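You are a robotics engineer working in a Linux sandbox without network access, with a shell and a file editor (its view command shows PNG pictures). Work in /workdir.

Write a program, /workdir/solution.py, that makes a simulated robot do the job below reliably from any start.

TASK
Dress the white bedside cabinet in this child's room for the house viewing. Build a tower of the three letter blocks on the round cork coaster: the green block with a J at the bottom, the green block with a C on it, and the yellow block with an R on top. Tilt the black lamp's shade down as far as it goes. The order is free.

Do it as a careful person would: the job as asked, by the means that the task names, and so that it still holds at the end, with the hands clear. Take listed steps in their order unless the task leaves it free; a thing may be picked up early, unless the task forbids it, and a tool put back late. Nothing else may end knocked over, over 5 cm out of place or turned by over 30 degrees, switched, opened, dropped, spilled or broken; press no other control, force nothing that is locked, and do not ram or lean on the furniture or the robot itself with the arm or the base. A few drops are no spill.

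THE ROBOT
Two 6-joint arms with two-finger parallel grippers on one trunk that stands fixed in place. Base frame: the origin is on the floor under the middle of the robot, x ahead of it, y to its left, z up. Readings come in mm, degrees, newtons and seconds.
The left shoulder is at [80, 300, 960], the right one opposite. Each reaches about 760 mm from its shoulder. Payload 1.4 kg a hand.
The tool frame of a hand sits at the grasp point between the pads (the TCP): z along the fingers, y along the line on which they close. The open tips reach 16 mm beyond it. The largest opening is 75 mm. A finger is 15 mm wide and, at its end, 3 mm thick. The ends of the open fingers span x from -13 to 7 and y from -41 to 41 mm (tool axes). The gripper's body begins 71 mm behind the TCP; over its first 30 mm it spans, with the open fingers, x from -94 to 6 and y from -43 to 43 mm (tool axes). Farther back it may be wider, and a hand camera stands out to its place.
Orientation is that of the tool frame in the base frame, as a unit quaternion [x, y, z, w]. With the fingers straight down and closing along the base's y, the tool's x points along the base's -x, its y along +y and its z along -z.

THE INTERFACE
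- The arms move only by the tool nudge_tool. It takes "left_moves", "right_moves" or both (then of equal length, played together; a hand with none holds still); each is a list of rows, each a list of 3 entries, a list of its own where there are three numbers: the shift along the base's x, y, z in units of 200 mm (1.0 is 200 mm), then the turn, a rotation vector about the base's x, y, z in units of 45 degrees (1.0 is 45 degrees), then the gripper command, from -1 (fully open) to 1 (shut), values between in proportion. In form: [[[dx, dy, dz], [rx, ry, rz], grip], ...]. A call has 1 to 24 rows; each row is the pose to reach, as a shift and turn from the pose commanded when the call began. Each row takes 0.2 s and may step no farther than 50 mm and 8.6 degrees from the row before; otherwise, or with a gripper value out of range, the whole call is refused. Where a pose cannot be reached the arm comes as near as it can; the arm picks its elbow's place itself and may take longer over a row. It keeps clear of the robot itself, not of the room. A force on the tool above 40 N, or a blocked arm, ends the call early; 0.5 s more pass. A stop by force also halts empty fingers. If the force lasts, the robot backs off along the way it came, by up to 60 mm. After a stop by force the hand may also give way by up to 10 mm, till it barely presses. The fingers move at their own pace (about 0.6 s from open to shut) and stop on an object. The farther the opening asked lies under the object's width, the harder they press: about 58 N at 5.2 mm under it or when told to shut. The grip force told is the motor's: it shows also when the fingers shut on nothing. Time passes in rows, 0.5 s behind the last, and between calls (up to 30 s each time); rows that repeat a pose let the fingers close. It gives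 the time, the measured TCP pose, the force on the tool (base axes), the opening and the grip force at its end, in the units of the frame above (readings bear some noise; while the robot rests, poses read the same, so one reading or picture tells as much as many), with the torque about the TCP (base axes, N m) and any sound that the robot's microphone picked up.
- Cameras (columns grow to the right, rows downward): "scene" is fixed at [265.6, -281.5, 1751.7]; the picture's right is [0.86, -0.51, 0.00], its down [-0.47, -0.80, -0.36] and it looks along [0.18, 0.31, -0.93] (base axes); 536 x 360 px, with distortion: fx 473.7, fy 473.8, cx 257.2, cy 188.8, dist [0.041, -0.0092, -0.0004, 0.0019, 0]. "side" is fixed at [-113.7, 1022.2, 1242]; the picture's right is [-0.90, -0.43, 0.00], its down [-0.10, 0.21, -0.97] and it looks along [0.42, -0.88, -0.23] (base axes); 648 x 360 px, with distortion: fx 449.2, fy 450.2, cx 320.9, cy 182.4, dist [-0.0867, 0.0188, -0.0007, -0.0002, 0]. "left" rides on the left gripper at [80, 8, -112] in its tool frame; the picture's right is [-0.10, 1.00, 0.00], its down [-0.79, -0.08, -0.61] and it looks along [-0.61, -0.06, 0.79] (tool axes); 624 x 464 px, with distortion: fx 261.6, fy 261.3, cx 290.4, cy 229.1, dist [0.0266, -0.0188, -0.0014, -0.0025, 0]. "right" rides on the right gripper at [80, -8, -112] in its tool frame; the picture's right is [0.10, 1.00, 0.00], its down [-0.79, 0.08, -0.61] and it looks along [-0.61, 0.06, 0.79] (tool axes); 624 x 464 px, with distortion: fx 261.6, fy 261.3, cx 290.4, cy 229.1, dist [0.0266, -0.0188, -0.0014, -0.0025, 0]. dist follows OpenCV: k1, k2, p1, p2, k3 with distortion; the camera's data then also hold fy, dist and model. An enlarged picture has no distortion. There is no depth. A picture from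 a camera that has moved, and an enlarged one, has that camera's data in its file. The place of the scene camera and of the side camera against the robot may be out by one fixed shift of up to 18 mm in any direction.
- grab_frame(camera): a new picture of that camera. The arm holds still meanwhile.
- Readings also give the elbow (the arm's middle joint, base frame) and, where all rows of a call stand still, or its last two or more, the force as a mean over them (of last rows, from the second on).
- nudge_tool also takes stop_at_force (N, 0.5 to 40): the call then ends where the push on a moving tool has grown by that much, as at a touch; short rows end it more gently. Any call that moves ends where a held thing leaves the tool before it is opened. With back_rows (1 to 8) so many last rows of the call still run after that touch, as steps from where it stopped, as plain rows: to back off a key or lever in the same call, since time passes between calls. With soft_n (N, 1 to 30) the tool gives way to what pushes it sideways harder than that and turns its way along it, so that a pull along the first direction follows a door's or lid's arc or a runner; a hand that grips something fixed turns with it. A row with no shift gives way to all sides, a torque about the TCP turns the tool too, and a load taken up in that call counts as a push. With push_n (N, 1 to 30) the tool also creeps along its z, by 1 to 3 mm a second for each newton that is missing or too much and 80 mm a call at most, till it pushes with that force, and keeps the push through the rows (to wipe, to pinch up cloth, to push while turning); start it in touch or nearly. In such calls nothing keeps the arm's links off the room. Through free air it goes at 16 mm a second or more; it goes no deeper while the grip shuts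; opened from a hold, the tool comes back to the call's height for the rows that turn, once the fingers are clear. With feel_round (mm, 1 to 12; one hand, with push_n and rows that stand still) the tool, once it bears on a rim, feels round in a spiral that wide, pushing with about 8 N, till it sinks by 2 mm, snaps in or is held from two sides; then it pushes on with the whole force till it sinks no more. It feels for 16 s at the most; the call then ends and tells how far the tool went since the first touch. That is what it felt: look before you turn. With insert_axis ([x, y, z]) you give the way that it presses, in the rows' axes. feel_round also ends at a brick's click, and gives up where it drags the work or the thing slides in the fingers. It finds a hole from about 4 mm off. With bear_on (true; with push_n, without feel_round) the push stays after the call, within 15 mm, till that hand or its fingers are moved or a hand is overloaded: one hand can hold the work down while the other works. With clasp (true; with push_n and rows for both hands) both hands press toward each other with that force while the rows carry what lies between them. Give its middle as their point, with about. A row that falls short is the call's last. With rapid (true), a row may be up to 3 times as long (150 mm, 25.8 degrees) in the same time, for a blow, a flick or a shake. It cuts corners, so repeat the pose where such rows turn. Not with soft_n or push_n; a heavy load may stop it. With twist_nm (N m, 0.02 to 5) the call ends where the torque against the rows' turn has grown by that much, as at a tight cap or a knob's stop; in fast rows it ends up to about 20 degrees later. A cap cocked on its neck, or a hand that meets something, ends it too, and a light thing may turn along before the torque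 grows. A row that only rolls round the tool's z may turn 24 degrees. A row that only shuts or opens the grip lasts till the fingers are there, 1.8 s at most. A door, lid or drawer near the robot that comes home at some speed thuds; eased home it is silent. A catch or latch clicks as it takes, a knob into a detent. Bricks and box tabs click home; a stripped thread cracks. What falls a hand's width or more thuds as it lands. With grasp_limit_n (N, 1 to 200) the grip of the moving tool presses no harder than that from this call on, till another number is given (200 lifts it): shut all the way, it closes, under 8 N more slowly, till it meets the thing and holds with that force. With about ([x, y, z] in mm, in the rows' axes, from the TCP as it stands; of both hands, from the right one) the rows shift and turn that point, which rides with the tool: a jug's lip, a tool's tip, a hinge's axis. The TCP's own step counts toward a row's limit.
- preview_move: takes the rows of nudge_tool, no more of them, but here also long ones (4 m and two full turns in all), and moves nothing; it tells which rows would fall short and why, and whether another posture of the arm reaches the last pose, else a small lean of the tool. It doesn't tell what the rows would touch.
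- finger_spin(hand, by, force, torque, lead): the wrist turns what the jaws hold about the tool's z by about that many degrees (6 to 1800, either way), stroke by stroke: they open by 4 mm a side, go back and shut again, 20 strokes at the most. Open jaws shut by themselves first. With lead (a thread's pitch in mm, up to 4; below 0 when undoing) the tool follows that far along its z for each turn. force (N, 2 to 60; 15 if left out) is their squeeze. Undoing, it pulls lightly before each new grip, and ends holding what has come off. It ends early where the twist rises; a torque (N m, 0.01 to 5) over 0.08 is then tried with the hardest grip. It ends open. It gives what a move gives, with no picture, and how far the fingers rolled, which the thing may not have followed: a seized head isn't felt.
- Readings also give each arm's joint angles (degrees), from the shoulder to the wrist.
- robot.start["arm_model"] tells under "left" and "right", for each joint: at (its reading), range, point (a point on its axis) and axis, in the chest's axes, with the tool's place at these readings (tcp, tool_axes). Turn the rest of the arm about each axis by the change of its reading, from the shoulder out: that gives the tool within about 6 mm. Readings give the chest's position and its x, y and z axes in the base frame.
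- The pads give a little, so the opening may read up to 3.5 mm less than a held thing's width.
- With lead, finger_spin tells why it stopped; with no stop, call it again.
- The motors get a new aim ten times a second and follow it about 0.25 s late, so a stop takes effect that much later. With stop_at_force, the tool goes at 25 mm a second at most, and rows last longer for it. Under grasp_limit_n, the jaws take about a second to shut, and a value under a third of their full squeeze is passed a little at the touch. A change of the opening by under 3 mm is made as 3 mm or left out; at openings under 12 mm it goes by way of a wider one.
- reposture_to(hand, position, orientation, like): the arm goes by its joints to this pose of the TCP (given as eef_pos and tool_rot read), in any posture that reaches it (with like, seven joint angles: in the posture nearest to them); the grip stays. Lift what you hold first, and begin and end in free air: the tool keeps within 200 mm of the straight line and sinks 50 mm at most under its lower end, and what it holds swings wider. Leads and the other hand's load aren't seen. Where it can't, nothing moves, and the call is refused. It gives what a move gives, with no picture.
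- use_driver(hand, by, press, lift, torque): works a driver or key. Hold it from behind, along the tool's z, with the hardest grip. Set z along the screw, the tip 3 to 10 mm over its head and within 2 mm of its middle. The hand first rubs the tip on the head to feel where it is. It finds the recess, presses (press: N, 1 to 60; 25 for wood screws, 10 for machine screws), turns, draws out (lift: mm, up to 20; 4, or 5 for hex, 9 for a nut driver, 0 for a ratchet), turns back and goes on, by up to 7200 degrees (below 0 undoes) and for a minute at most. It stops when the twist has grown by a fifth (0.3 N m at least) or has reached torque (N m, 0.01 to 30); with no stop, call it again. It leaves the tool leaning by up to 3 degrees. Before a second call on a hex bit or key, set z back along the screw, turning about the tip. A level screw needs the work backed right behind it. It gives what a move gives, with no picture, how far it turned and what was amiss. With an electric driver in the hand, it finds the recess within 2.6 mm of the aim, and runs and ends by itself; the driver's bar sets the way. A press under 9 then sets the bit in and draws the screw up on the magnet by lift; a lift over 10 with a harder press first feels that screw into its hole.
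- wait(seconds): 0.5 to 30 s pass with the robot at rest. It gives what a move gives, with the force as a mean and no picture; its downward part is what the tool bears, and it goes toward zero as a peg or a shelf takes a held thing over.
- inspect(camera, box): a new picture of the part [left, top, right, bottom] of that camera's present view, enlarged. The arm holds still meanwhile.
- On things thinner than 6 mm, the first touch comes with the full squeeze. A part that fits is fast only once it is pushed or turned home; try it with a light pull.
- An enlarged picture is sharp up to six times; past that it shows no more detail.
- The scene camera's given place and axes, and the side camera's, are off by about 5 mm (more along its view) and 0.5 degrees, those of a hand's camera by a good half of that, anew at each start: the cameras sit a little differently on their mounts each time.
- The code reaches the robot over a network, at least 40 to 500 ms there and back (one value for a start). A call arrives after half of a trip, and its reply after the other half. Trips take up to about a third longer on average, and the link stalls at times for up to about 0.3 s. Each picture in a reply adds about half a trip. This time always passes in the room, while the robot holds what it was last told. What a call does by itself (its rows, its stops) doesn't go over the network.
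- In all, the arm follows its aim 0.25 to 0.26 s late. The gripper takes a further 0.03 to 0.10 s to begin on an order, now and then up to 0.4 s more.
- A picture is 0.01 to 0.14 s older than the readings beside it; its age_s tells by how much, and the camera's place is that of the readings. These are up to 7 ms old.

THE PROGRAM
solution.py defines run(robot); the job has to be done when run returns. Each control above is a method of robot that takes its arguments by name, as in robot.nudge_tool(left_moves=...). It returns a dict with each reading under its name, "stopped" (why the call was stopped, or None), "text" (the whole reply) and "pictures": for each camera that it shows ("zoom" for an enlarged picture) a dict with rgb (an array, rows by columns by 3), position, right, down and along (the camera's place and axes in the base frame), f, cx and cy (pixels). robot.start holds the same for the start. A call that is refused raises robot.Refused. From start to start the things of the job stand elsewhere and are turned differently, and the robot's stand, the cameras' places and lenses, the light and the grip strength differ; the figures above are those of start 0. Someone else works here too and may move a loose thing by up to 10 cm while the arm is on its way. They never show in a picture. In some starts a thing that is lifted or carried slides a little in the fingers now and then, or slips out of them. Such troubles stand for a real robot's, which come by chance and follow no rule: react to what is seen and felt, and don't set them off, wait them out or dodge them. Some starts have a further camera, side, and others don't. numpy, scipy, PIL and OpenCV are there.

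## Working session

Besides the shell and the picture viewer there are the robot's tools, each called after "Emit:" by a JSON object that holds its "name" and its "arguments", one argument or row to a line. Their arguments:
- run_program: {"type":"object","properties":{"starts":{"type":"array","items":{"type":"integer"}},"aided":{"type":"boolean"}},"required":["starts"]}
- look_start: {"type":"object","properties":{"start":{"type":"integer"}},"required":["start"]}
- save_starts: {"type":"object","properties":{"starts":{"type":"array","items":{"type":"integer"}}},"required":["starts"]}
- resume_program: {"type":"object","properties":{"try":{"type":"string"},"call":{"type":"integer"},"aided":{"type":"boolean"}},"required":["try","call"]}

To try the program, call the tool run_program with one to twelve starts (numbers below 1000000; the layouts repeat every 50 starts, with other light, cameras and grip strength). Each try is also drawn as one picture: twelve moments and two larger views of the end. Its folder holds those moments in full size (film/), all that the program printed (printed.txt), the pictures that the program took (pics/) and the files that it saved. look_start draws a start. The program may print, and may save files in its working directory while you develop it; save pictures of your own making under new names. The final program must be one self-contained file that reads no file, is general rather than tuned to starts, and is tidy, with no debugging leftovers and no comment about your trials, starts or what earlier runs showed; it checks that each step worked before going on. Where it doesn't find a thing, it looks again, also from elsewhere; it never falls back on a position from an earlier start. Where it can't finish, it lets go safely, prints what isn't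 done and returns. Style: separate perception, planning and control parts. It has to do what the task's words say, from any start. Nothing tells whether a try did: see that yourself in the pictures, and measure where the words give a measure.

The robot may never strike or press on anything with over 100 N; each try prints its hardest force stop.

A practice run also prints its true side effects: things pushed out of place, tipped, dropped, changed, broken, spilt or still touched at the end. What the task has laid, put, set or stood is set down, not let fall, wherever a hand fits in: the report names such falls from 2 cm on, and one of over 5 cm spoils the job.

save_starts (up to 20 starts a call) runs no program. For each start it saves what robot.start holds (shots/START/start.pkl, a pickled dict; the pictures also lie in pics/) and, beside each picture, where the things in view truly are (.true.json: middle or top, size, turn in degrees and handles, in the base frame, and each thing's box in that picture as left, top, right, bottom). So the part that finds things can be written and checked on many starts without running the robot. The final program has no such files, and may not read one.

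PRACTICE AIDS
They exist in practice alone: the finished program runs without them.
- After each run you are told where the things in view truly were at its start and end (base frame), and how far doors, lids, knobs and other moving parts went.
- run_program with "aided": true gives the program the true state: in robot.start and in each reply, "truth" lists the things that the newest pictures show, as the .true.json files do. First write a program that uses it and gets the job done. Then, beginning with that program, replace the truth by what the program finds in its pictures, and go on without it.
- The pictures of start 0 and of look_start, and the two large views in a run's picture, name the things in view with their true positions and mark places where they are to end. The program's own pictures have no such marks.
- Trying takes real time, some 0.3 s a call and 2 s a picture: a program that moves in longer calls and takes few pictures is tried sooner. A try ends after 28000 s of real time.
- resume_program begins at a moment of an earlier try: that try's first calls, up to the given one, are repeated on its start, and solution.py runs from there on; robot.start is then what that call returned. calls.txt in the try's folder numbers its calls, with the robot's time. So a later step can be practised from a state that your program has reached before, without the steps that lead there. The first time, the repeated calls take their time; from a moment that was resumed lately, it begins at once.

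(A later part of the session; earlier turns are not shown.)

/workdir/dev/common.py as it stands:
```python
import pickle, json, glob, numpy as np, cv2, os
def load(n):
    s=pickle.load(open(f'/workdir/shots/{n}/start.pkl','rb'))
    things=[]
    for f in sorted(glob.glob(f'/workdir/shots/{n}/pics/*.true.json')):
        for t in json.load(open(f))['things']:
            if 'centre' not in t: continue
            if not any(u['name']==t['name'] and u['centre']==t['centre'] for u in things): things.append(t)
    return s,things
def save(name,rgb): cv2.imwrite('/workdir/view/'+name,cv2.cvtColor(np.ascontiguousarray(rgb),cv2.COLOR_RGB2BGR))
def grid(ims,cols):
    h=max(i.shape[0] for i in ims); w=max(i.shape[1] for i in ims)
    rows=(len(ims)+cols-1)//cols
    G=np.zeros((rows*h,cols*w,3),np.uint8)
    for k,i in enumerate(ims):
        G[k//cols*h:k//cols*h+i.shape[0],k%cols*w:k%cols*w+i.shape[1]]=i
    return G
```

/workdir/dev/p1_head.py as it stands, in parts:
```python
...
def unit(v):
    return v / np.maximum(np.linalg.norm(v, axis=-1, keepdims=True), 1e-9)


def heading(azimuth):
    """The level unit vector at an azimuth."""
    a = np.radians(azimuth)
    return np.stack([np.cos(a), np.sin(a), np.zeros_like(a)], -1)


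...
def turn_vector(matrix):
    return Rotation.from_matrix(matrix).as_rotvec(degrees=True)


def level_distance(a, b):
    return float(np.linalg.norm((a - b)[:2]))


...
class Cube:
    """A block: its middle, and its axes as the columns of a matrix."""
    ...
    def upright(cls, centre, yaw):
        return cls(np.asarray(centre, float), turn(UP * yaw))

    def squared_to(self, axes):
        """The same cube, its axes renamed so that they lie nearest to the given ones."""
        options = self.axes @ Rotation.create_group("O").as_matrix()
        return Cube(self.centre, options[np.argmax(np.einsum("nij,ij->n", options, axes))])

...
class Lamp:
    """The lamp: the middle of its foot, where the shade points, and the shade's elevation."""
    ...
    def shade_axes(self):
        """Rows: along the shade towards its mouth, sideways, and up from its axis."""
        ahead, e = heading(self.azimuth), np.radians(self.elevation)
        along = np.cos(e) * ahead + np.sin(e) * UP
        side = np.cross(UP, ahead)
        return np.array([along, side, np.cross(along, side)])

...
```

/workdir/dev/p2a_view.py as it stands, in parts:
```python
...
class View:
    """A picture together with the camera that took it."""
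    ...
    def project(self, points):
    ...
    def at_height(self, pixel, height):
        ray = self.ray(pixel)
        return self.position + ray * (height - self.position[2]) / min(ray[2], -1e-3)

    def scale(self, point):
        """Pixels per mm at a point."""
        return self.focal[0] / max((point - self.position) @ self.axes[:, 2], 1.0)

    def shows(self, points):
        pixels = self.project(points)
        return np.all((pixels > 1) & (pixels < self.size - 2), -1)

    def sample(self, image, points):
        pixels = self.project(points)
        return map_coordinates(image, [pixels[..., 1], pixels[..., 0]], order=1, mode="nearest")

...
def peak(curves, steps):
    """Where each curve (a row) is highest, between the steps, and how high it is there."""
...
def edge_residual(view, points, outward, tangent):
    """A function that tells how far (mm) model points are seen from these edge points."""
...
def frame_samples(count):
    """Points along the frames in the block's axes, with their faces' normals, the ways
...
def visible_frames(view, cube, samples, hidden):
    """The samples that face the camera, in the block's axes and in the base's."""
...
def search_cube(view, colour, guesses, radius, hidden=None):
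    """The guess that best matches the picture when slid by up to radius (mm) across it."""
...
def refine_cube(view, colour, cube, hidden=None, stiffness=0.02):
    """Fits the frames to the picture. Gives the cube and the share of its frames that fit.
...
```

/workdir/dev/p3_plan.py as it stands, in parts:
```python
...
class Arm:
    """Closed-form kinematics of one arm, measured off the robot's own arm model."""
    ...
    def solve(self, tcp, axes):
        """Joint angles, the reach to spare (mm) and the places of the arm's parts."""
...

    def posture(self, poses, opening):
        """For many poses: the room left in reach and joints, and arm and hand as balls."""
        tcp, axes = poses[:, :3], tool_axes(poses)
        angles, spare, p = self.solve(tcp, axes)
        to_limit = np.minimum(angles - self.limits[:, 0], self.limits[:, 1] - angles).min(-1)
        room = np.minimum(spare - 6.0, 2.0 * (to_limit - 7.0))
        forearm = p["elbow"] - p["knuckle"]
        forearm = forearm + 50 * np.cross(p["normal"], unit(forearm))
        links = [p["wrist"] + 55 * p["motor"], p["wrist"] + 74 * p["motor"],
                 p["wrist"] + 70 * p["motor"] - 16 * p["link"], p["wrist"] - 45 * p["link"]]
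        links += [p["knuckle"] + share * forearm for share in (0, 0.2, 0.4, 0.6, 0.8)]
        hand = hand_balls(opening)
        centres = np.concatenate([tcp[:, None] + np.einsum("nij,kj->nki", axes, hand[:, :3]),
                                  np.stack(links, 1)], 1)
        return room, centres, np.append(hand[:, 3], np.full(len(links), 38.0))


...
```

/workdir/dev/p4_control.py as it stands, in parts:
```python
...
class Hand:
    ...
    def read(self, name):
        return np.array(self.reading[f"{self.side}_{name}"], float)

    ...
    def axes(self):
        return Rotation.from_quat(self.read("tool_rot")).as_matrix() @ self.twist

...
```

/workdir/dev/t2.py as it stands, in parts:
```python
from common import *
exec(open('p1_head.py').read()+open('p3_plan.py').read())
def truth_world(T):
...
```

```bash
cd /workdir/dev; cat > t4.py <<'E'
from common import *
for f in 'p1_head p2a_view p3_plan'.split(): exec(open(f'/workdir/dev/{f}.py').read())
def draw(v,cube,im=None):
    im=v.rgb.astype(np.uint8).copy() if im is None else im
    _,(p,_,o,_)=visible_frames(v,cube,frame_samples(9),None)
    for d in(-FRAME_WIDTH/2,FRAME_WIDTH/2):
        for u in v.project(p+d*o): cv2.circle(im,(int(u[0]*16),int(u[1]*16)),14,(255,0,0),-1,cv2.LINE_AA,4)
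    return im
ims=[]
for n in (0,1,4,27):
    s,T=load(n); B=[t for t in T if t['name']=='letter block']
    for e in pickle.load(open(f'../runs/007_start{n}/log.pkl','rb')):
        k=e['tag']; v=View(e['pic'])
        if isinstance(k,str):
            if e['cam']=='left' and n==27: ims.append(v.rgb.astype(np.uint8))
            continue
        col='yellow' if k==2 else 'green'; X=np.array(B[k]['centre'])
        c=search_cube(v,col,[Cube.upright(X,y) for y in range(0,90,5)],30 if e['cam']=='scene' else 18)
        c,q=refine_cube(v,col,c)
        true=Cube.upright(X,B[k]['yaw']); c=c.squared_to(true.axes)
        E=true.axes@c.axes.T
        if e['cam']=='left':
            tcp=X+E@(e['tcp']-c.centre)
            print(n,k,'left q',round(q,2),'tcp err',np.round(tcp-e['tcp'],1),'rot base',np.round(turn_vector(E),1),'tool',np.round(turn_vector(E)@e['axes'],1),np.round(e['q']))
            if n==27: ims.append(draw(v,c))
        else: print(n,k,'scene q',round(q,2),np.round(c.centre-X,1),np.round(turn_vector(E),1))
save('z.png',grid(ims,3))
E
python3 t4.py
```

```text
0 0 scene q 0.88 [ 5.  -1.   1.7] [-0.3  0.2  0.2]
0 1 scene q 1.0 [ 4.  -2.2  1.6] [-0.  -0.1  0.4]
0 2 scene q 1.0 [2.8 2.  1.9] [0.1 0.7 0.3]
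0 0 left q 0.0 tcp err [-12.2  24.6   4.9] rot base [5.  2.  2.2] tool [-4.3  3.6 -1.4] [19. 37.  0. 96. 37. 90. -1.]
0 0 left q 0.18 tcp err [-20.5   7.4   1.1] rot base [ 6.8  0.2 27.9] tool [-24.1   2.5 -15.3] [ 19.  22.   0. 139. -25.  90.  -1.]
0 0 left q 0.0 tcp err [ 8.1 -6.3 -3.8] rot base [ 1.6 -3.1 -8.5] tool [ 4.9 -3.1  7.1] [ 24.  28.   0. 137. -28. 107.  18.]
0 1 left q 0.92 tcp err [-0.3  0.7  5.7] rot base [-0.1 -2.   0.4] tool [-0.7 -1.9  0.2] [ 11.  38.   0. 112. -20.  84.  -6.]
0 2 left q 1.0 tcp err [-0.2 -0.5  1.7] rot base [-1.1 -1.3  0.3] tool [ 0.2 -1.6 -0.6] [ 58.  51.   0.  81.  10. 116.  29.]
1 0 scene q 1.0 [ 1.8  6.1 27.1] [ 0.4  0.5 -0.2]
1 1 scene q 0.75 [ 0.3  8.7 24.6] [-0.3  0.9 -0.2]
1 2 scene q 1.0 [ 2.2  7.4 35.6] [ 2.6 -2.7  0.1]
1 0 left q 0.0 tcp err [20.5  9.7 14.3] rot base [ 0.  0. -5.] tool [0.9 0.  4.9] [28. 36.  0. 98. 37. 91.  8.]
1 0 left q 0.0 tcp err [ -3.8 -12.3 -17.5] rot base [ 0.  0. 15.] tool [-10.7  -0.  -10.5] [ 31.  22.   0. 139. -25.  98.   8.]
1 0 left q 0.0 tcp err [ -3.3  -7.  -18.2] rot base [ 0.  0. -5.] tool [ 3.5 -0.   3.5] [ 36.  28.   0. 135. -22. 115.  27.]
1 1 left q 0.92 tcp err [-6.6  1.6 -5.3] rot base [-1.5  1.4 -0. ] tool [ 1.2  0.8 -1.4] [14. 51.  0. 87. -8. 86. -4.]
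1 2 left q 0.85 tcp err [-3.9  4.7 -9.1] rot base [-0.4  1.6  0.7] tool [ 0.1  1.4 -1.1] [ 55.  41.   0. 101.  -1. 114.  26.]
4 0 scene q 0.67 [  0.8 -19.8  12.3] [1.2 0.3 0.4]
4 1 scene q 0.76 [  0.2 -19.2  11.1] [0.8 0.3 0.1]
4 2 scene q 1.0 [  0.6 -15.8  17.1] [-0.3  0.7  0.1]
4 0 left q 0.92 tcp err [-3.9 -2.3  5. ] rot base [ 0.9 -5.2  6.2] tool [-3.7 -4.6 -5.6] [13. 51.  0. 71. 48. 88. -7.]
4 0 left q 0.0 tcp err [ -0.1   8.1 -46.7] rot base [ -0.4   0.3 -28.6] tool [20.7  0.1 19.7] [ 11.  32.   0. 120. -17.  84.  -6.]
4 0 left q 0.29 tcp err [-10.3 -16.8  22.9] rot base [-3.1 -1.6 14.8] tool [ -8.    0.5 -12.9] [ 22.  41.   0. 107.   3. 126.  48.]
4 1 left q 1.0 tcp err [-9.5 -3.1 14.3] rot base [-3.1 -3.3  5.6] tool [-3.1 -4.1 -5. ] [  9.  42.   0. 106. -17.  82.  -7.]
4 2 left q 0.99 tcp err [ -8.4 -10.   12.6] rot base [-5.5 -3.1  5.4] tool [-0.9 -4.8 -6.7] [ 51.  56.   0.  72.  11. 111.  23.]
27 0 scene q 0.58 [11.1 -6.4 17.4] [-0.4  0.6  0.3]
27 1 scene q 0.5 [10.1 -7.2 18.2] [-0.4  0.6  0.5]
27 2 scene q 0.71 [11.3 -4.5 11.9] [-0.3 -1.3  1. ]
27 0 left q 1.0 tcp err [2.7 2.8 0.1] rot base [-0.  -0.3 -0.8] tool [ 0.1 -0.3  0.8] [17. 63.  0. 48. 59. 89. -3.]
27 0 left q 1.0 tcp err [0.3 1.2 0.9] rot base [ 0.5 -0.  -1.3] tool [0.6 0.2 1.3] [ 17.  38.   0. 109. -12.  88.  -3.]
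27 0 left q 0.88 tcp err [0.5 1.6 2. ] rot base [ 0.5 -0.3 -1.2] tool [ 0.4 -0.1  1.3] [ 17.  42.   0. 110. -17.  88.  -2.]
27 1 left q 0.92 tcp err [0.4 1.4 0.4] rot base [ 0.8  0.  -0.6] tool [-0.   0.3  1. ] [14. 58.  0. 73. -1. 86. -4.]
27 2 left q 1.0 tcp err [ 2.7  4.3 -1.5] rot base [ 1.  -0.1 -0.6] tool [-0.3  0.2  1.1] [ 44.  51.   0.  82.   5. 107.  18.]
```

View /workdir/view/z.png

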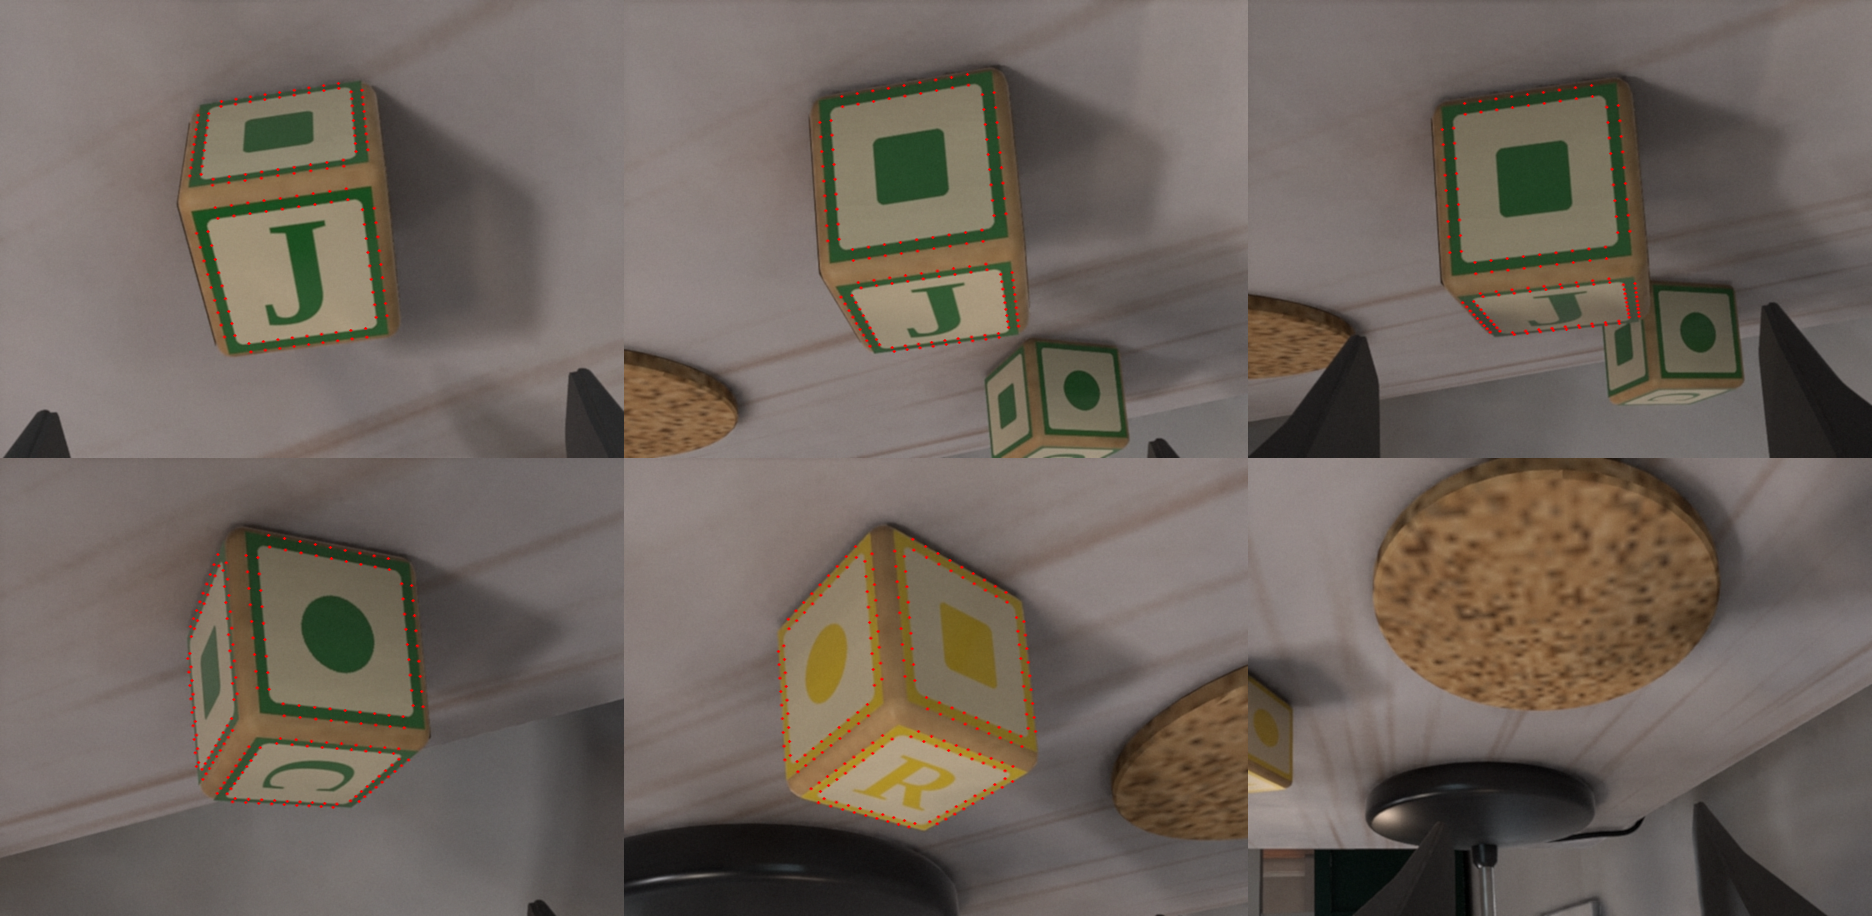

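```bash
cd /workdir/dev; python3 - <<'E'
s=open('p3_plan.py').read()
s=s.replace('''    def posture(self, poses, opening):''','''    def forward(self, angles):
        """The TCP and the tool's axes at joint angles, for one set of them or for many."""
        out, normal = heading(angles[..., 0]), heading(angles[..., 0] + 90)
        pitch = np.radians(np.cumsum(angles[..., 1:4], -1))[..., None]
        links = np.sin(pitch) * out[..., None, :] + np.cos(pitch) * UP
        wrist = self.pillar + self.shoulder_out * out + [self.upper, self.fore, self.link] @ links
        yaw, roll = np.radians(angles[..., 4:5]), np.radians(angles[..., 5:6])
        z = np.cos(yaw) * links[..., 2, :] + np.sin(yaw) * normal
        motor = np.cross(links[..., 2, :], normal)
        x = -np.cos(roll) * motor - np.sin(roll) * np.cross(z, motor)
        axes = np.stack([x, np.cross(z, x), z], -1)
        return wrist - axes @ self.wrist_in_tool, axes

    def posture(self, poses, opening):''')
open('p3_plan.py','w').write(s)
E
cat > t5.py <<'E'
from common import *
for f in 'p1_head p2a_view p3_plan'.split(): exec(open(f'/workdir/dev/{f}.py').read())
for n in (0,1,4,27):
    s,T=load(n); B=[t for t in T if t['name']=='letter block']; arm=Arm(s,'left'); obs=[]
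    for e in pickle.load(open(f'../runs/007_start{n}/log.pkl','rb')):
        k=e['tag']; v=View(e['pic'])
        if isinstance(k,str) or e['cam']!='left': continue
        col='yellow' if k==2 else 'green'; X=np.array(B[k]['centre'])
        c=search_cube(v,col,[Cube.upright(X,y) for y in range(0,90,5)],18)
        c,q=refine_cube(v,col,c)
        if q<.6: continue
        true=Cube.upright(X,B[k]['yaw']); c=c.squared_to(true.axes); E=true.axes@c.axes.T
        obs.append((arm.solve(e['tcp'],e['axes'])[0],X+E@(e['tcp']-c.centre),E@e['axes']))
        a,b=arm.forward(obs[-1][0]); assert np.abs(a-e['tcp']).max()<.05 and np.abs(b-e['axes']).max()<1e-3
    def res(x):
        r=[]
        for q,p,R in obs:
            a,b=arm.forward(q+x[:6]); r+=[*(a+b@x[6:]-p),*(2*turn_vector(b@R.T))]
        return np.r_[r,x[:6]/3,x[6:]/3]
    f=least_squares(res,np.zeros(9)); print(n,np.round(f.x,1)); print(np.round(f.fun[:-9].reshape(-1,6)/[1,1,1,2,2,2],1))
E
python3 t5.py
```

```text
0 [-0.3 -0.5  1.8 -3.1  0.6 -0.  -1.   1.4 -1.8]
[[-0.2  0.1 -1.4  0.   0.2 -0.2]
 [ 0.3 -0.3  1.1 -0.3 -0.  -0.1]]
1 [ 0.6 -0.4  1.6 -0.4 -1.6 -1.   0.7 -1.   1.4]
[[-0.  -0.1 -1.4 -0.  -0.1  0.1]
 [ 0.2  0.2  1.6 -0.3  0.1 -0.4]]
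4 [-1.  -3.3  4.7 -6.   3.5 -6.1  8.5 -1.7 -2.2]
[[ 1.1 -1.7  1.   0.1  0.4 -0.6]
 [-0.  -0.9 -2.7 -0.1 -0.1 -0.1]
 [ 0.7  2.3  1.3 -0.6 -0.2  0.1]]
27 [ 0.2 -0.2  0.6 -0.3 -0.3  1.2 -2.6  0.5  0.4]
[[-0.6 -1.1 -0.8 -0.   0.5 -0.2]
 [ 0.2  1.  -0.3  0.1 -0.1  0.4]
 [-0.2  0.7 -1.3  0.1  0.2  0.3]
 [ 0.6  1.   0.4 -0.1 -0.1 -0.3]
 [-0.8 -1.4  1.8 -0.3  0.1 -0.3]]
```

```bash
cd /workdir/dev
cat > t6.py <<'E'
from common import *
for f in 'p1_head p2a_view p3_plan'.split(): exec(open(f'/workdir/dev/{f}.py').read())
ims=[]
for n in (0,1,4,27):
    s,T=load(n); B=[t for t in T if t['name']=='letter block']
    for e in pickle.load(open(f'../runs/007_start{n}/log.pkl','rb')):
        k=e['tag']; v=View(e['pic'])
        if isinstance(k,str) or k==2 or (e['cam']=='left' and n!=27): continue
        X=np.array(B[k]['centre'])
        c=search_cube(v,'green',[Cube.upright(X,y) for y in range(0,90,5)],30); c,q=refine_cube(v,'green',c)
        c=c.squared_to(Cube.upright(X,B[k]['yaw']).axes)
        g=np.arange(-14,14.01,.2); P=np.stack(np.broadcast_arrays(g[None],-g[:,None],17),-1)
        im=np.clip(v.sample(v.ink('green',.5),c.centre+P@c.axes.T)*255,0,255).astype(np.uint8)
        im=np.repeat(im[...,None],3,2); im[20::25,20::25]=(255,0,0); ims.append(im)
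save('z.png',cv2.resize(grid(ims,6),None,fx=1.6,fy=1.6,interpolation=cv2.INTER_NEAREST))
E
python3 t6.py
```

```text
(no output)
```

View /workdir/view/z.png

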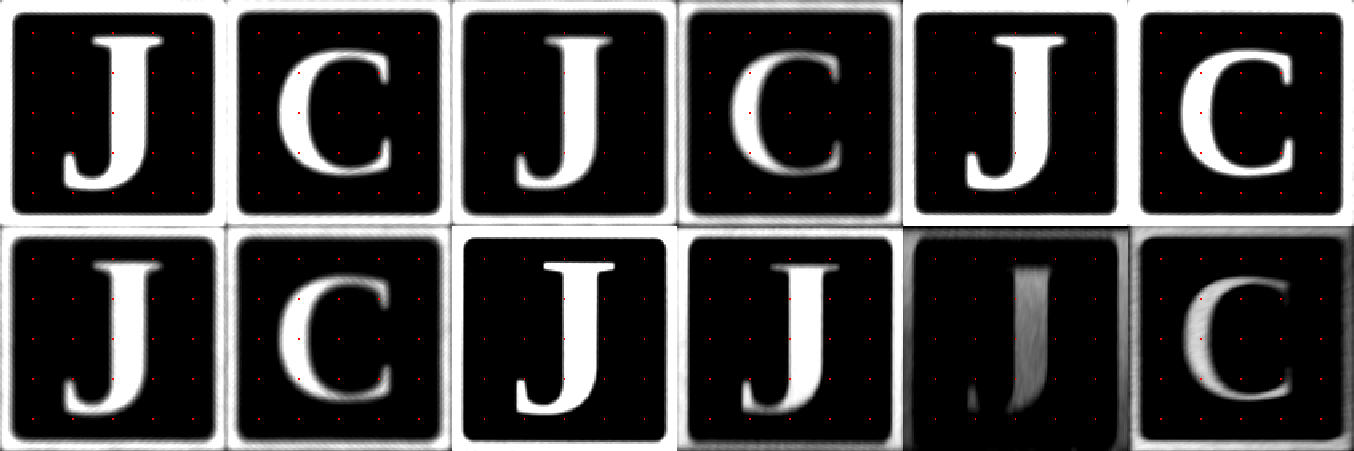

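```bash
cd /workdir/dev; cat > p2b_find.py <<'E'
LETTER_STROKES = {  # width and the points along the stroke, from the face's middle
    "J": [(4.2, [(2, 7.5), (2, -4.5), (1, -6.5)]), (1.2, [(-2, 9.1), (6, 9.1)]),
          (1.5, [(1.5, -7), (-0.5, -8.8), (-3, -9.1), (-5.3, -8.4), (-5.4, -5.6)])],
    "C": [(3.4, [(-4.4, 4.6), (-5.6, 2), (-5.6, -2), (-4.4, -4.6)]),
          (1.3, [(-4, 6), (-1.5, 7.3), (2, 7.6), (5.7, 6.4), (5.7, 4)]),
          (1.3, [(-4, -6), (-1.5, -7.3), (2, -7.4), (5.7, -6.2), (5.7, -3.6)])]}


def read_letter(view, cube):
    """The letter that a green block shows on one of its faces, or None."""
    steps = np.arange(-11, 11.1, 0.25)
    best, found = 0.6, None
    for normal, across in zip(*(np.vstack([w, -w]) for w in (cube.axes.T, np.roll(cube.axes.T, 1, 0)))):
        middle = cube.centre + normal * BLOCK / 2
        if unit(view.position - middle) @ normal < 0.2:
            continue
        points = middle + steps[None, :, None] * across - steps[:, None, None] * np.cross(normal, across)
        face = cv2.GaussianBlur(view.sample(view.ink("green", 0.5), points), (0, 0), 2.5)
        for letter, strokes in LETTER_STROKES.items():
            drawn = np.zeros(face.shape, np.float32)
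            for width, stroke in strokes:
                pixels = np.rint((np.array(stroke) * (1, -1) + 11) * 4).astype(np.int32)
                cv2.polylines(drawn, [pixels], False, 1.0, int(width * 4))
            drawn = cv2.GaussianBlur(drawn, (0, 0), 2.5)
            match = max(np.corrcoef(np.rot90(face, k).ravel(), drawn.ravel())[0, 1] for k in range(4))
            if match > best:
                best, found = match, letter
    return found


# ---- Maps of the space before the robot, seen from above, in which things are searched.

CELL = 4.0
MAP_X, MAP_Y = np.arange(220.0, 860.0, CELL), np.arange(-440.0, 440.0, CELL)


def map_points(height):
    return np.stack(np.broadcast_arrays(MAP_X[:, None], MAP_Y[None, :], height), -1)


def from_above(view, image, height):
    """An image laid on the level plane at a height; 0 where the picture does not reach."""
    points = map_points(height)
    return view.sample(image, points) * view.shows(points)


def map_peaks(score, height, least, count):
    """The places of a map's highest peaks, the highest first."""
    top = (score == cv2.dilate(score, np.ones((9, 9), np.uint8))) & (score > least)
    return list(map_points(height)[top][np.argsort(-score[top])[:count]])


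def disc(radius):
    """A filter for maps that takes the mean over a disc."""
    steps = np.arange(-int(radius / CELL), int(radius / CELL) + 1) * CELL
    inside = np.hypot(steps[:, None], steps) <= radius
    return (inside / inside.sum()).astype(np.float32)


def block_spots(view, height):
    """Places at a height where the picture has a small patch of the blocks' colours."""
    r, g, b = np.moveaxis(cv2.GaussianBlur(view.rgb, (0, 0), 0.7), -1, 0)
    paint = np.minimum(g - b, 2.3 * g - b - 1.3 * r) / (g + 40)
    paint = from_above(view, np.clip(paint, 0, 0.4), height)
    score = cv2.filter2D(paint, -1, disc(18)) - cv2.filter2D(paint, -1, disc(60))
    return map_peaks(score, height, 0.04, 6)


# ---- The coaster: a cork disc on the pale top.

def coaster_spots(view, height):
    """Places at a height where the picture has a patch of cork's colour and the coaster's size."""
    r, g, b = np.moveaxis(cv2.GaussianBlur(view.rgb, (0, 0), 1.2), -1, 0)
    hue = (g - b) / np.maximum(r - b, 1)
    cork = (view.ink("cork", 1.2) > 0.55) & (hue > 0.35) & (hue < 0.8)
    cork = from_above(view, cork.astype(np.float32), height)
    inner, outer = (cv2.filter2D(cork, -1, disc(COASTER_RADIUS + d)) for d in (-2, 20))
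    return map_peaks(3 * inner - 4 * outer, height, 0.2, 3)


def fit_coaster(view, centre, hidden=None):
    """Fits the coaster's outline. Gives the middle of its top and the share of it that fits."""
    pixel = 1 / view.scale(centre)
    ink = np.minimum(view.ink("cork", max(0.4 / pixel, 0.8)), 0.9)
    dark = view.ink("black", 1.0)
    outward = heading(np.arange(0.0, 360.0, 4.0))
    tangent, share = np.cross(UP, outward), 0.0
    for span in (28.0, 16.0, 8.0, 4.0, 3.0):
        facing = np.sum((view.position - centre - COASTER_RADIUS * outward) * outward, -1) > 0
        rim = COASTER_RADIUS * outward - COASTER_HEIGHT * facing[:, None] * UP
        steps, reach = np.linspace(-span, span, 57), max(1.2, 0.08 * span, 1.5 * pixel)
        line = (centre + rim)[:, None] + steps[:, None] * outward[:, None]
        inside, outside = line - reach * outward[:, None], line + reach * outward[:, None]
        on_top = view.sample(dark, outside + outward[:, None]) < view.sample(dark, inside) + 0.35
        fall = (view.sample(ink, inside) - view.sample(ink, outside)) * (on_top & view.shows(outside))
        offset, contrast = peak(gaussian_filter1d(fall, 1.0, axis=1), steps)
        good = contrast > 0.25
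        if hidden is not None:
            good &= ~hidden(centre + rim)
        if good.sum() < 20:
            return centre, 0.0
        miss = edge_residual(view, (centre + rim + offset[:, None] * outward)[good],
                             outward[good], tangent[good])
        depth = unit(centre - view.position)
        fit = least_squares(lambda x: np.append(miss(centre + x + rim[good]), 0.01 * span * x @ depth),
                            np.zeros(3), loss="cauchy", f_scale=0.12 * span, max_nfev=15)
        centre = centre + fit.x
        share = np.mean(np.abs(fit.fun[:-1]) < max(0.8, pixel)) * good.mean()
    return centre, share


# ---- The lamp: the dark outlines of its foot and its shade.

def shade_outline(lamp, eye):
    """The edge of the shade's dark outside as seen from a place, in the shade's axes:
    points, the ways out of the shade there, and the ways along the edge."""
    eye = lamp.shade_axes() @ (eye - lamp.on_shade(np.zeros(3)))
    off_axis, towards = np.hypot(eye[1], eye[2]), np.arctan2(eye[2], eye[1])
    ahead, rows = np.array([1.0, 0.0, 0.0]), []

    def radial(angle):
        return np.array([0.0, np.cos(towards + angle), np.sin(towards + angle)])

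    def grazing(along):
        before, radius, after = np.interp([along - 1, along, along + 1], *Lamp.PROFILE.T)
        slope = (after - before) / 2
        return radius, slope, np.arccos(np.clip((radius + slope * (eye[0] - along)) / off_axis, -1, 1))

    for along in (-20, -12, -4, 4, 12, 33, 39, 50, 58, 66, 76, 84, 92, 104, 112, 120):
        radius, slope, angle = grazing(along)
        for way in (radial(angle), radial(-angle)) if 0 < angle < np.pi else ():
            rows.append((along * ahead + radius * way, way, ahead + slope * way))
    (back, back_radius), (mouth, mouth_radius) = Lamp.PROFILE[[0, -1]]
    for angle in np.linspace(-0.85, 0.85, 19) * grazing(mouth - 2)[2]:
        rows.append((mouth * ahead + mouth_radius * radial(angle), ahead, radial(angle + np.pi / 2)))
    for angle in np.array([-0.9, -0.7, -0.5, 0.5, 0.7, 0.9]) + np.pi * (eye[0] < back):
        rows.append((back * ahead + back_radius * radial(angle), -ahead, radial(angle + np.pi / 2)))
    return np.array(rows).swapaxes(0, 1)


def lamp_outline(lamp, eye):
    """A function that puts the outline's points on a lamp of about this pose, and the
    ways out of the lamp and along the outline at those points."""
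    on_shade, shade_out, shade_along = shade_outline(lamp, eye)
    foot_out = heading(np.arange(0.0, 360.0, 10.0))
    facing = (foot_out @ (eye - lamp.foot) > Lamp.FOOT_RADIUS)[:, None]
    on_foot = Lamp.FOOT_RADIUS * foot_out + np.where(facing, 4.0, 12.0) * UP
    axes = lamp.shade_axes()
    return (lambda other: np.vstack([other.on_shade(on_shade), other.foot + on_foot]),
            np.vstack([shade_out @ axes, foot_out]),
            np.vstack([shade_along @ axes, np.cross(UP, foot_out)]))


def darkness(view, blur):
    """0 on what is as pale as the cabinet, 1 on what is as dark as the lamp."""
    dark = view.ink("black", blur)
    return np.clip((dark - np.percentile(dark, 15) - 0.25) / 0.75, 0, 1)


def search_lamp(view, top):
    """The poses of the lamp whose outlines best match the picture."""
    levels = (top + 8, top + Lamp.HINGE[1])
    dark, pad = darkness(view, 2.5 * view.scale(map_points(top)[80, 80])), 110
    seen = [np.pad(from_above(view, np.ones_like(dark), z), pad)[::2, ::2] for z in levels]
    maps = [np.pad(from_above(view, dark, z), pad)[::2, ::2] for z in levels]
    places, found = map_points(top)[::2, ::2], []
    middle = places[len(places) // 2, len(places[0]) // 2]

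    def contrast(level, points, outward):
        def looked_up(images, spots):
            spots = view.position + (spots - view.position) * (
                (levels[level] - view.position[2]) / (spots[:, 2:] - view.position[2]))
            cells = np.rint((spots - middle)[:, :2] / (2 * CELL)).astype(int) + pad // 2
            windows = np.lib.stride_tricks.sliding_window_view(images[level], places.shape[:2])
            return windows[tuple(np.clip(cells, 0, pad - 1).T)]
        inside, outside = points - 9 * outward, points + 9 * outward
        step = looked_up(maps, inside) * (1.3 - looked_up(maps, outside)) - 0.4
        return (step * looked_up(seen, outside)).mean(0)

    foot_out = heading(np.arange(0.0, 360.0, 10.0))
    foot = contrast(0, middle + 8 * UP + Lamp.FOOT_RADIUS * foot_out, foot_out)
    for azimuth in np.arange(0.0, 360.0, 10.0):
        for elevation in (5.0, -15.0, -35.0, -55.0):
            lamp = Lamp(middle, azimuth, elevation)
            points, outward, _ = shade_outline(lamp, view.position)
            score = 0.6 * foot + contrast(1, lamp.on_shade(points), outward @ lamp.shade_axes())
            found.append((score.max(), Lamp(places.reshape(-1, 3)[score.argmax()], azimuth, elevation)))
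    return [lamp for _, lamp in sorted(found, key=lambda pair: -pair[0])[:4]]


def fit_lamp(view, lamp, hidden=None):
    """Fits the lamp's outline. Gives the lamp and the share of the shade's outline that fits."""
    pixel = 1 / view.scale(lamp.hinge)
    dark, share = darkness(view, max(0.6 / pixel, 0.6)), 0.0
    for span in (24.0, 16.0, 10.0, 6.0, 4.0, 4.0):
        place, outward, tangent = lamp_outline(lamp, view.position)
        points, steps, reach = place(lamp), np.linspace(-span, span, 41), max(2.0, 1.2 * pixel)
        sight = unit(points - view.position)
        across = unit(np.cross(sight, tangent))
        outward = across * np.sign(np.sum(across * outward, -1))[:, None]
        line = points[:, None] + steps[:, None] * outward[:, None]
        fall = (view.sample(dark, line - reach * outward[:, None])
                - view.sample(dark, line + reach * outward[:, None])) * view.shows(line)
        offset, contrast = peak(gaussian_filter1d(fall, 1.5, axis=1), steps)
        good = contrast > 0.25
        if hidden is not None:
            good &= ~hidden(points)
        if good.sum() < 15:
            return lamp, 0.0
        miss = edge_residual(view, (points + offset[:, None] * outward)[good], outward[good], tangent[good])

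        def moved(x):
            return Lamp(lamp.foot + (x[0], x[1], 0), lamp.azimuth + x[2], lamp.elevation + x[3])

        fit = least_squares(lambda x: np.append(miss(place(moved(x))[good]), 0.03 * x), np.zeros(4),
                            loss="cauchy", f_scale=0.2 * span, max_nfev=15)
        fits = np.zeros(len(points), bool)
        fits[good] = np.abs(fit.fun[:-4]) < max(2.5, 1.5 * pixel)
        lamp, share = moved(fit.x), fits[:-36].mean()
    return lamp, share


E
cat > t7.py <<'E'
from common import *
import time
for f in 'p1_head p2a_view p2b_find'.split(): exec(open(f'/workdir/dev/{f}.py').read())
for n in range(50):
    s,T=load(n); B=[np.array(t['centre']) for t in T if t['name']=='letter block']; co=np.array([t['centre'] for t in T if t['name']=='coaster'][0])+[0,0,3]
    L=np.array([t['centre'] for t in T if t['name']=='desk lamp'][0]); L[2]=720
    v=View(s['pictures']['scene']); sp=block_spots(v,745.)
    o=''.join(next(('JCR'[k] for k,b in enumerate(B) if level_distance(b,p)<35),'x') for p in sp)
    cs=coaster_spots(v,726.); c,q=fit_coaster(v,cs[0]) if cs else (co*0,0)
    off=v.at_height(v.project(c),726)-co
    t0=time.time(); F=[fit_lamp(v,l) for l in search_lamp(v,720.)]; l,ql=max(F,key=lambda a:a[1])
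    print(n,o,'co',len(cs),np.round(c-co),round(q,2),'lamp',np.round((l.foot-L-off)[:2]),round(l.azimuth,1),round(l.elevation,1),[round(float(a[1]),2) for a in F],round(time.time()-t0,1))
E
python3 t7.py
```

```text
0 JCR co 3 [  7.   6. -15.] 0.92 lamp [-2.  1.] 100.4 13.2 [0.58, 0.58, 0.58, 0.53] 0.7
1 JCR co 3 [-0.  9. 36.] 0.76 lamp [ 1. -3.] 100.2 8.7 [0.84, 0.84, 0.43, 0.84] 0.7
2 JRC co 3 [  2.  -2. -13.] 0.78 lamp [1. 0.] 100.1 9.7 [0.36, 0.68, 0.36, 0.68] 0.7
3 JCR co 3 [-10.  -6.   2.] 1.0 lamp [2. 2.] 101.5 9.9 [0.56, 0.23, 0.56, 0.16] 0.7
4 JCR co 3 [  1. -13.  -7.] 0.92 lamp [-1. -1.] 98.1 5.7 [0.79, 0.79, 0.79, 0.49] 0.6
5 JCR co 3 [ 9. 11.  2.] 1.0 lamp [2. 0.] 100.4 9.3 [0.65, 0.65, 0.34, 0.34] 0.6
6 JCR co 3 [ 4. -9. 19.] 0.92 lamp [ 1. -2.] 98.3 5.5 [0.86, 0.86, 0.86, 0.86] 0.6
7 JCR co 3 [-3.  1. 12.] 1.0 lamp [ 1. -0.] 99.5 9.7 [0.79, 0.79, 0.28, 0.79] 0.6
8 JCR co 3 [12.  9.  9.] 1.0 lamp [ 0. -3.] 99.1 9.3 [0.68, 0.68, 0.28, 0.28] 0.6
9 JCR co 3 [ 4.  1. 17.] 1.0 lamp [ 0. -0.] 99.8 9.3 [0.82, 0.3, 0.16, 0.82] 0.6
10 JCR co 3 [8. 3. 8.] 1.0 lamp [ 50. 124.] 228.7 -44.8 [0.28, 0.3, 0.28, 0.25] 0.8
11 JCR co 3 [ 0.  4. 10.] 1.0 lamp [-1.  0.] 100.8 10.7 [0.65, 0.65, 0.25, 0.65] 0.7
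12 JRC co 3 [ 7. -6. 29.] 1.0 lamp [-2. -2.] 98.2 8.5 [0.79, 0.23, 0.35, 0.49] 0.7
13 JCR co 3 [-0. -6.  1.] 1.0 lamp [ 3. -1.] 99.5 8.7 [0.26, 0.88, 0.88, 0.21] 0.7
14 JCR co 3 [ 6.  5. 11.] 1.0 lamp [ 1. -4.] 99.0 9.1 [0.84, 0.26, 0.4, 0.26] 0.7
15 JC co 3 [-10.   6.  37.] 1.0 lamp [ 1. -1.] 98.9 9.9 [0.65, 0.21, 0.65, 0.23] 0.7
16 JCR co 3 [-5.  6. 13.] 1.0 lamp [ 2. -2.] 99.6 9.7 [0.95, 0.26, 0.95, 0.26] 0.6
17 JCR co 3 [ 9. 16.  9.] 1.0 lamp [-1. -3.] 99.7 9.6 [0.93, 0.23, 0.93, 0.25] 0.6
18 JCR co 3 [ -3. -15.  13.] 1.0 lamp [ 1. -2.] 98.2 7.8 [0.75, 0.28, 0.28, 0.75] 0.6
19 JCR co 3 [ -6. -10.  18.] 1.0 lamp [ 0. -3.] 98.2 7.1 [0.44, 0.75, 0.75, 0.75] 0.6
20 JCR co 3 [-3. -4. 14.] 1.0 lamp [ 2. -2.] 99.7 8.5 [0.21, 0.88, 0.88, 0.88] 0.6
21 JCR co 3 [-8.  7. 15.] 1.0 lamp [78. 36.] 183.2 -49.8 [0.25, 0.47, 0.37, 0.4] 0.7
22 RCJ co 2 [ -9.   5. -18.] 1.0 lamp [ 0. -2.] 99.2 10.3 [0.3, 0.86, 0.18, 0.86] 0.6
23 JCR co 3 [-6.  3. 17.] 0.72 lamp [ 1. -2.] 98.8 6.8 [0.82, 0.82, 0.82, 0.82] 0.6
24 JRC co 3 [-10.  -3.  -4.] 0.67 lamp [1. 1.] 97.7 7.4 [0.81, 0.54, 0.81, 0.54] 0.6
25 JCR co 3 [-1.  3. 10.] 0.81 lamp [-2. -3.] 98.1 10.5 [0.47, 0.67, 0.67, 0.16] 0.6
26 JCR co 3 [-6.  1. 28.] 1.0 lamp [ 3. -1.] 99.4 10.2 [0.79, 0.79, 0.81, 0.81] 0.6
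27 JCR co 3 [15. -4.  7.] 1.0 lamp [-1. -1.] 100.9 9.9 [0.39, 0.28, 0.88, 0.16] 0.7
28 JCR co 3 [-6. 10. 18.] 0.96 lamp [ 1. -2.] 99.8 8.0 [0.91, 0.25, 0.91, 0.91] 0.6
29 JCR co 3 [-6. -1.  2.] 0.94 lamp [ 1. -0.] 98.0 8.3 [0.63, 0.63, 0.26, 0.51] 0.6
30 JCR co 3 [-1. -0. -6.] 1.0 lamp [-1. -0.] 98.9 9.1 [0.75, 0.21, 0.44, 0.12] 0.7
31 JCR co 3 [-2.  9. 15.] 0.68 lamp [ 1. -1.] 98.3 10.8 [0.23, 0.21, 0.74, 0.23] 0.6
32 JCR co 3 [ 14.  16. -21.] 0.86 lamp [-0. -0.] 99.4 10.9 [0.74, 0.74, 0.47, 0.25] 0.6
33 JCR co 3 [  1. -11.  13.] 0.93 lamp [-2. -2.] 98.2 5.7 [0.63, 0.63, 0.34, 0.33] 0.6
34 JCR co 3 [11.  6. -1.] 1.0 lamp [1. 0.] 100.2 7.5 [0.79, 0.42, 0.79, 0.79] 0.6
35 JCR co 2 [ -2.   7. -13.] 0.69 lamp [-1.  1.] 99.4 11.0 [0.54, 0.54, 0.35, 0.54] 0.6
36 JCR co 3 [-2. -3. 13.] 1.0 lamp [-2. -2.] 96.9 7.3 [0.43, 0.79, 0.79, 0.14] 0.6
37 JCR co 3 [-17.  -0.  10.] 0.81 lamp [ 3. -2.] 99.1 8.7 [0.79, 0.79, 0.32, 0.12] 0.6
38 JCR co 3 [-20. 439.   0.] 0.0 lamp [  29. -455.] 99.1 7.6 [0.7, 0.43, 0.42, 0.7] 0.6
39 JCR co 3 [-0.  1.  9.] 1.0 lamp [ 1. -2.] 100.0 9.1 [0.81, 0.81, 0.81, 0.28] 0.6
40 JCR co 3 [10.  2.  1.] 1.0 lamp [-0. -0.] 100.1 8.7 [0.75, 0.75, 0.75, 0.75] 0.6
41 JCR co 3 [ 1. -0. 22.] 1.0 lamp [ 1. -4.] 99.3 8.4 [0.86, 0.86, 0.86, 0.86] 0.6
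42 JCR co 3 [4. 2. 1.] 0.8 lamp [ 2. -1.] 100.2 10.1 [0.77, 0.77, 0.32, 0.21] 0.6
43 JCR co 3 [9. 4. 1.] 1.0 lamp [ 0. -2.] 99.4 9.7 [0.86, 0.4, 0.18, 0.86] 0.6
44 JCR co 3 [-5. 13. 11.] 0.91 lamp [ 3. -2.] 99.0 9.2 [0.91, 0.91, 0.91, 0.91] 0.6
45 JCR co 3 [ -8. -15.  31.] 0.79 lamp [-1. -2.] 98.1 7.1 [0.25, 0.35, 0.74, 0.74] 0.6
46 JCR co 3 [6. 6. 9.] 0.82 lamp [-0. -1.] 98.7 9.5 [0.26, 0.21, 0.7, 0.23] 0.6
47 JCR co 3 [  0. -12.   5.] 1.0 lamp [-2. -3.] 98.4 7.4 [0.75, 0.75, 0.54, 0.49] 0.6
48 JCR co 3 [  4. -14.  25.] 0.81 lamp [-2.  1.] 98.4 9.7 [0.68, 0.18, 0.43, 0.17] 0.6
49 JCR co 3 [-12.   5.  13.] 0.93 lamp [ 4. -2.] 97.9 7.6 [0.47, 0.72, 0.72, 0.47] 0.6
```

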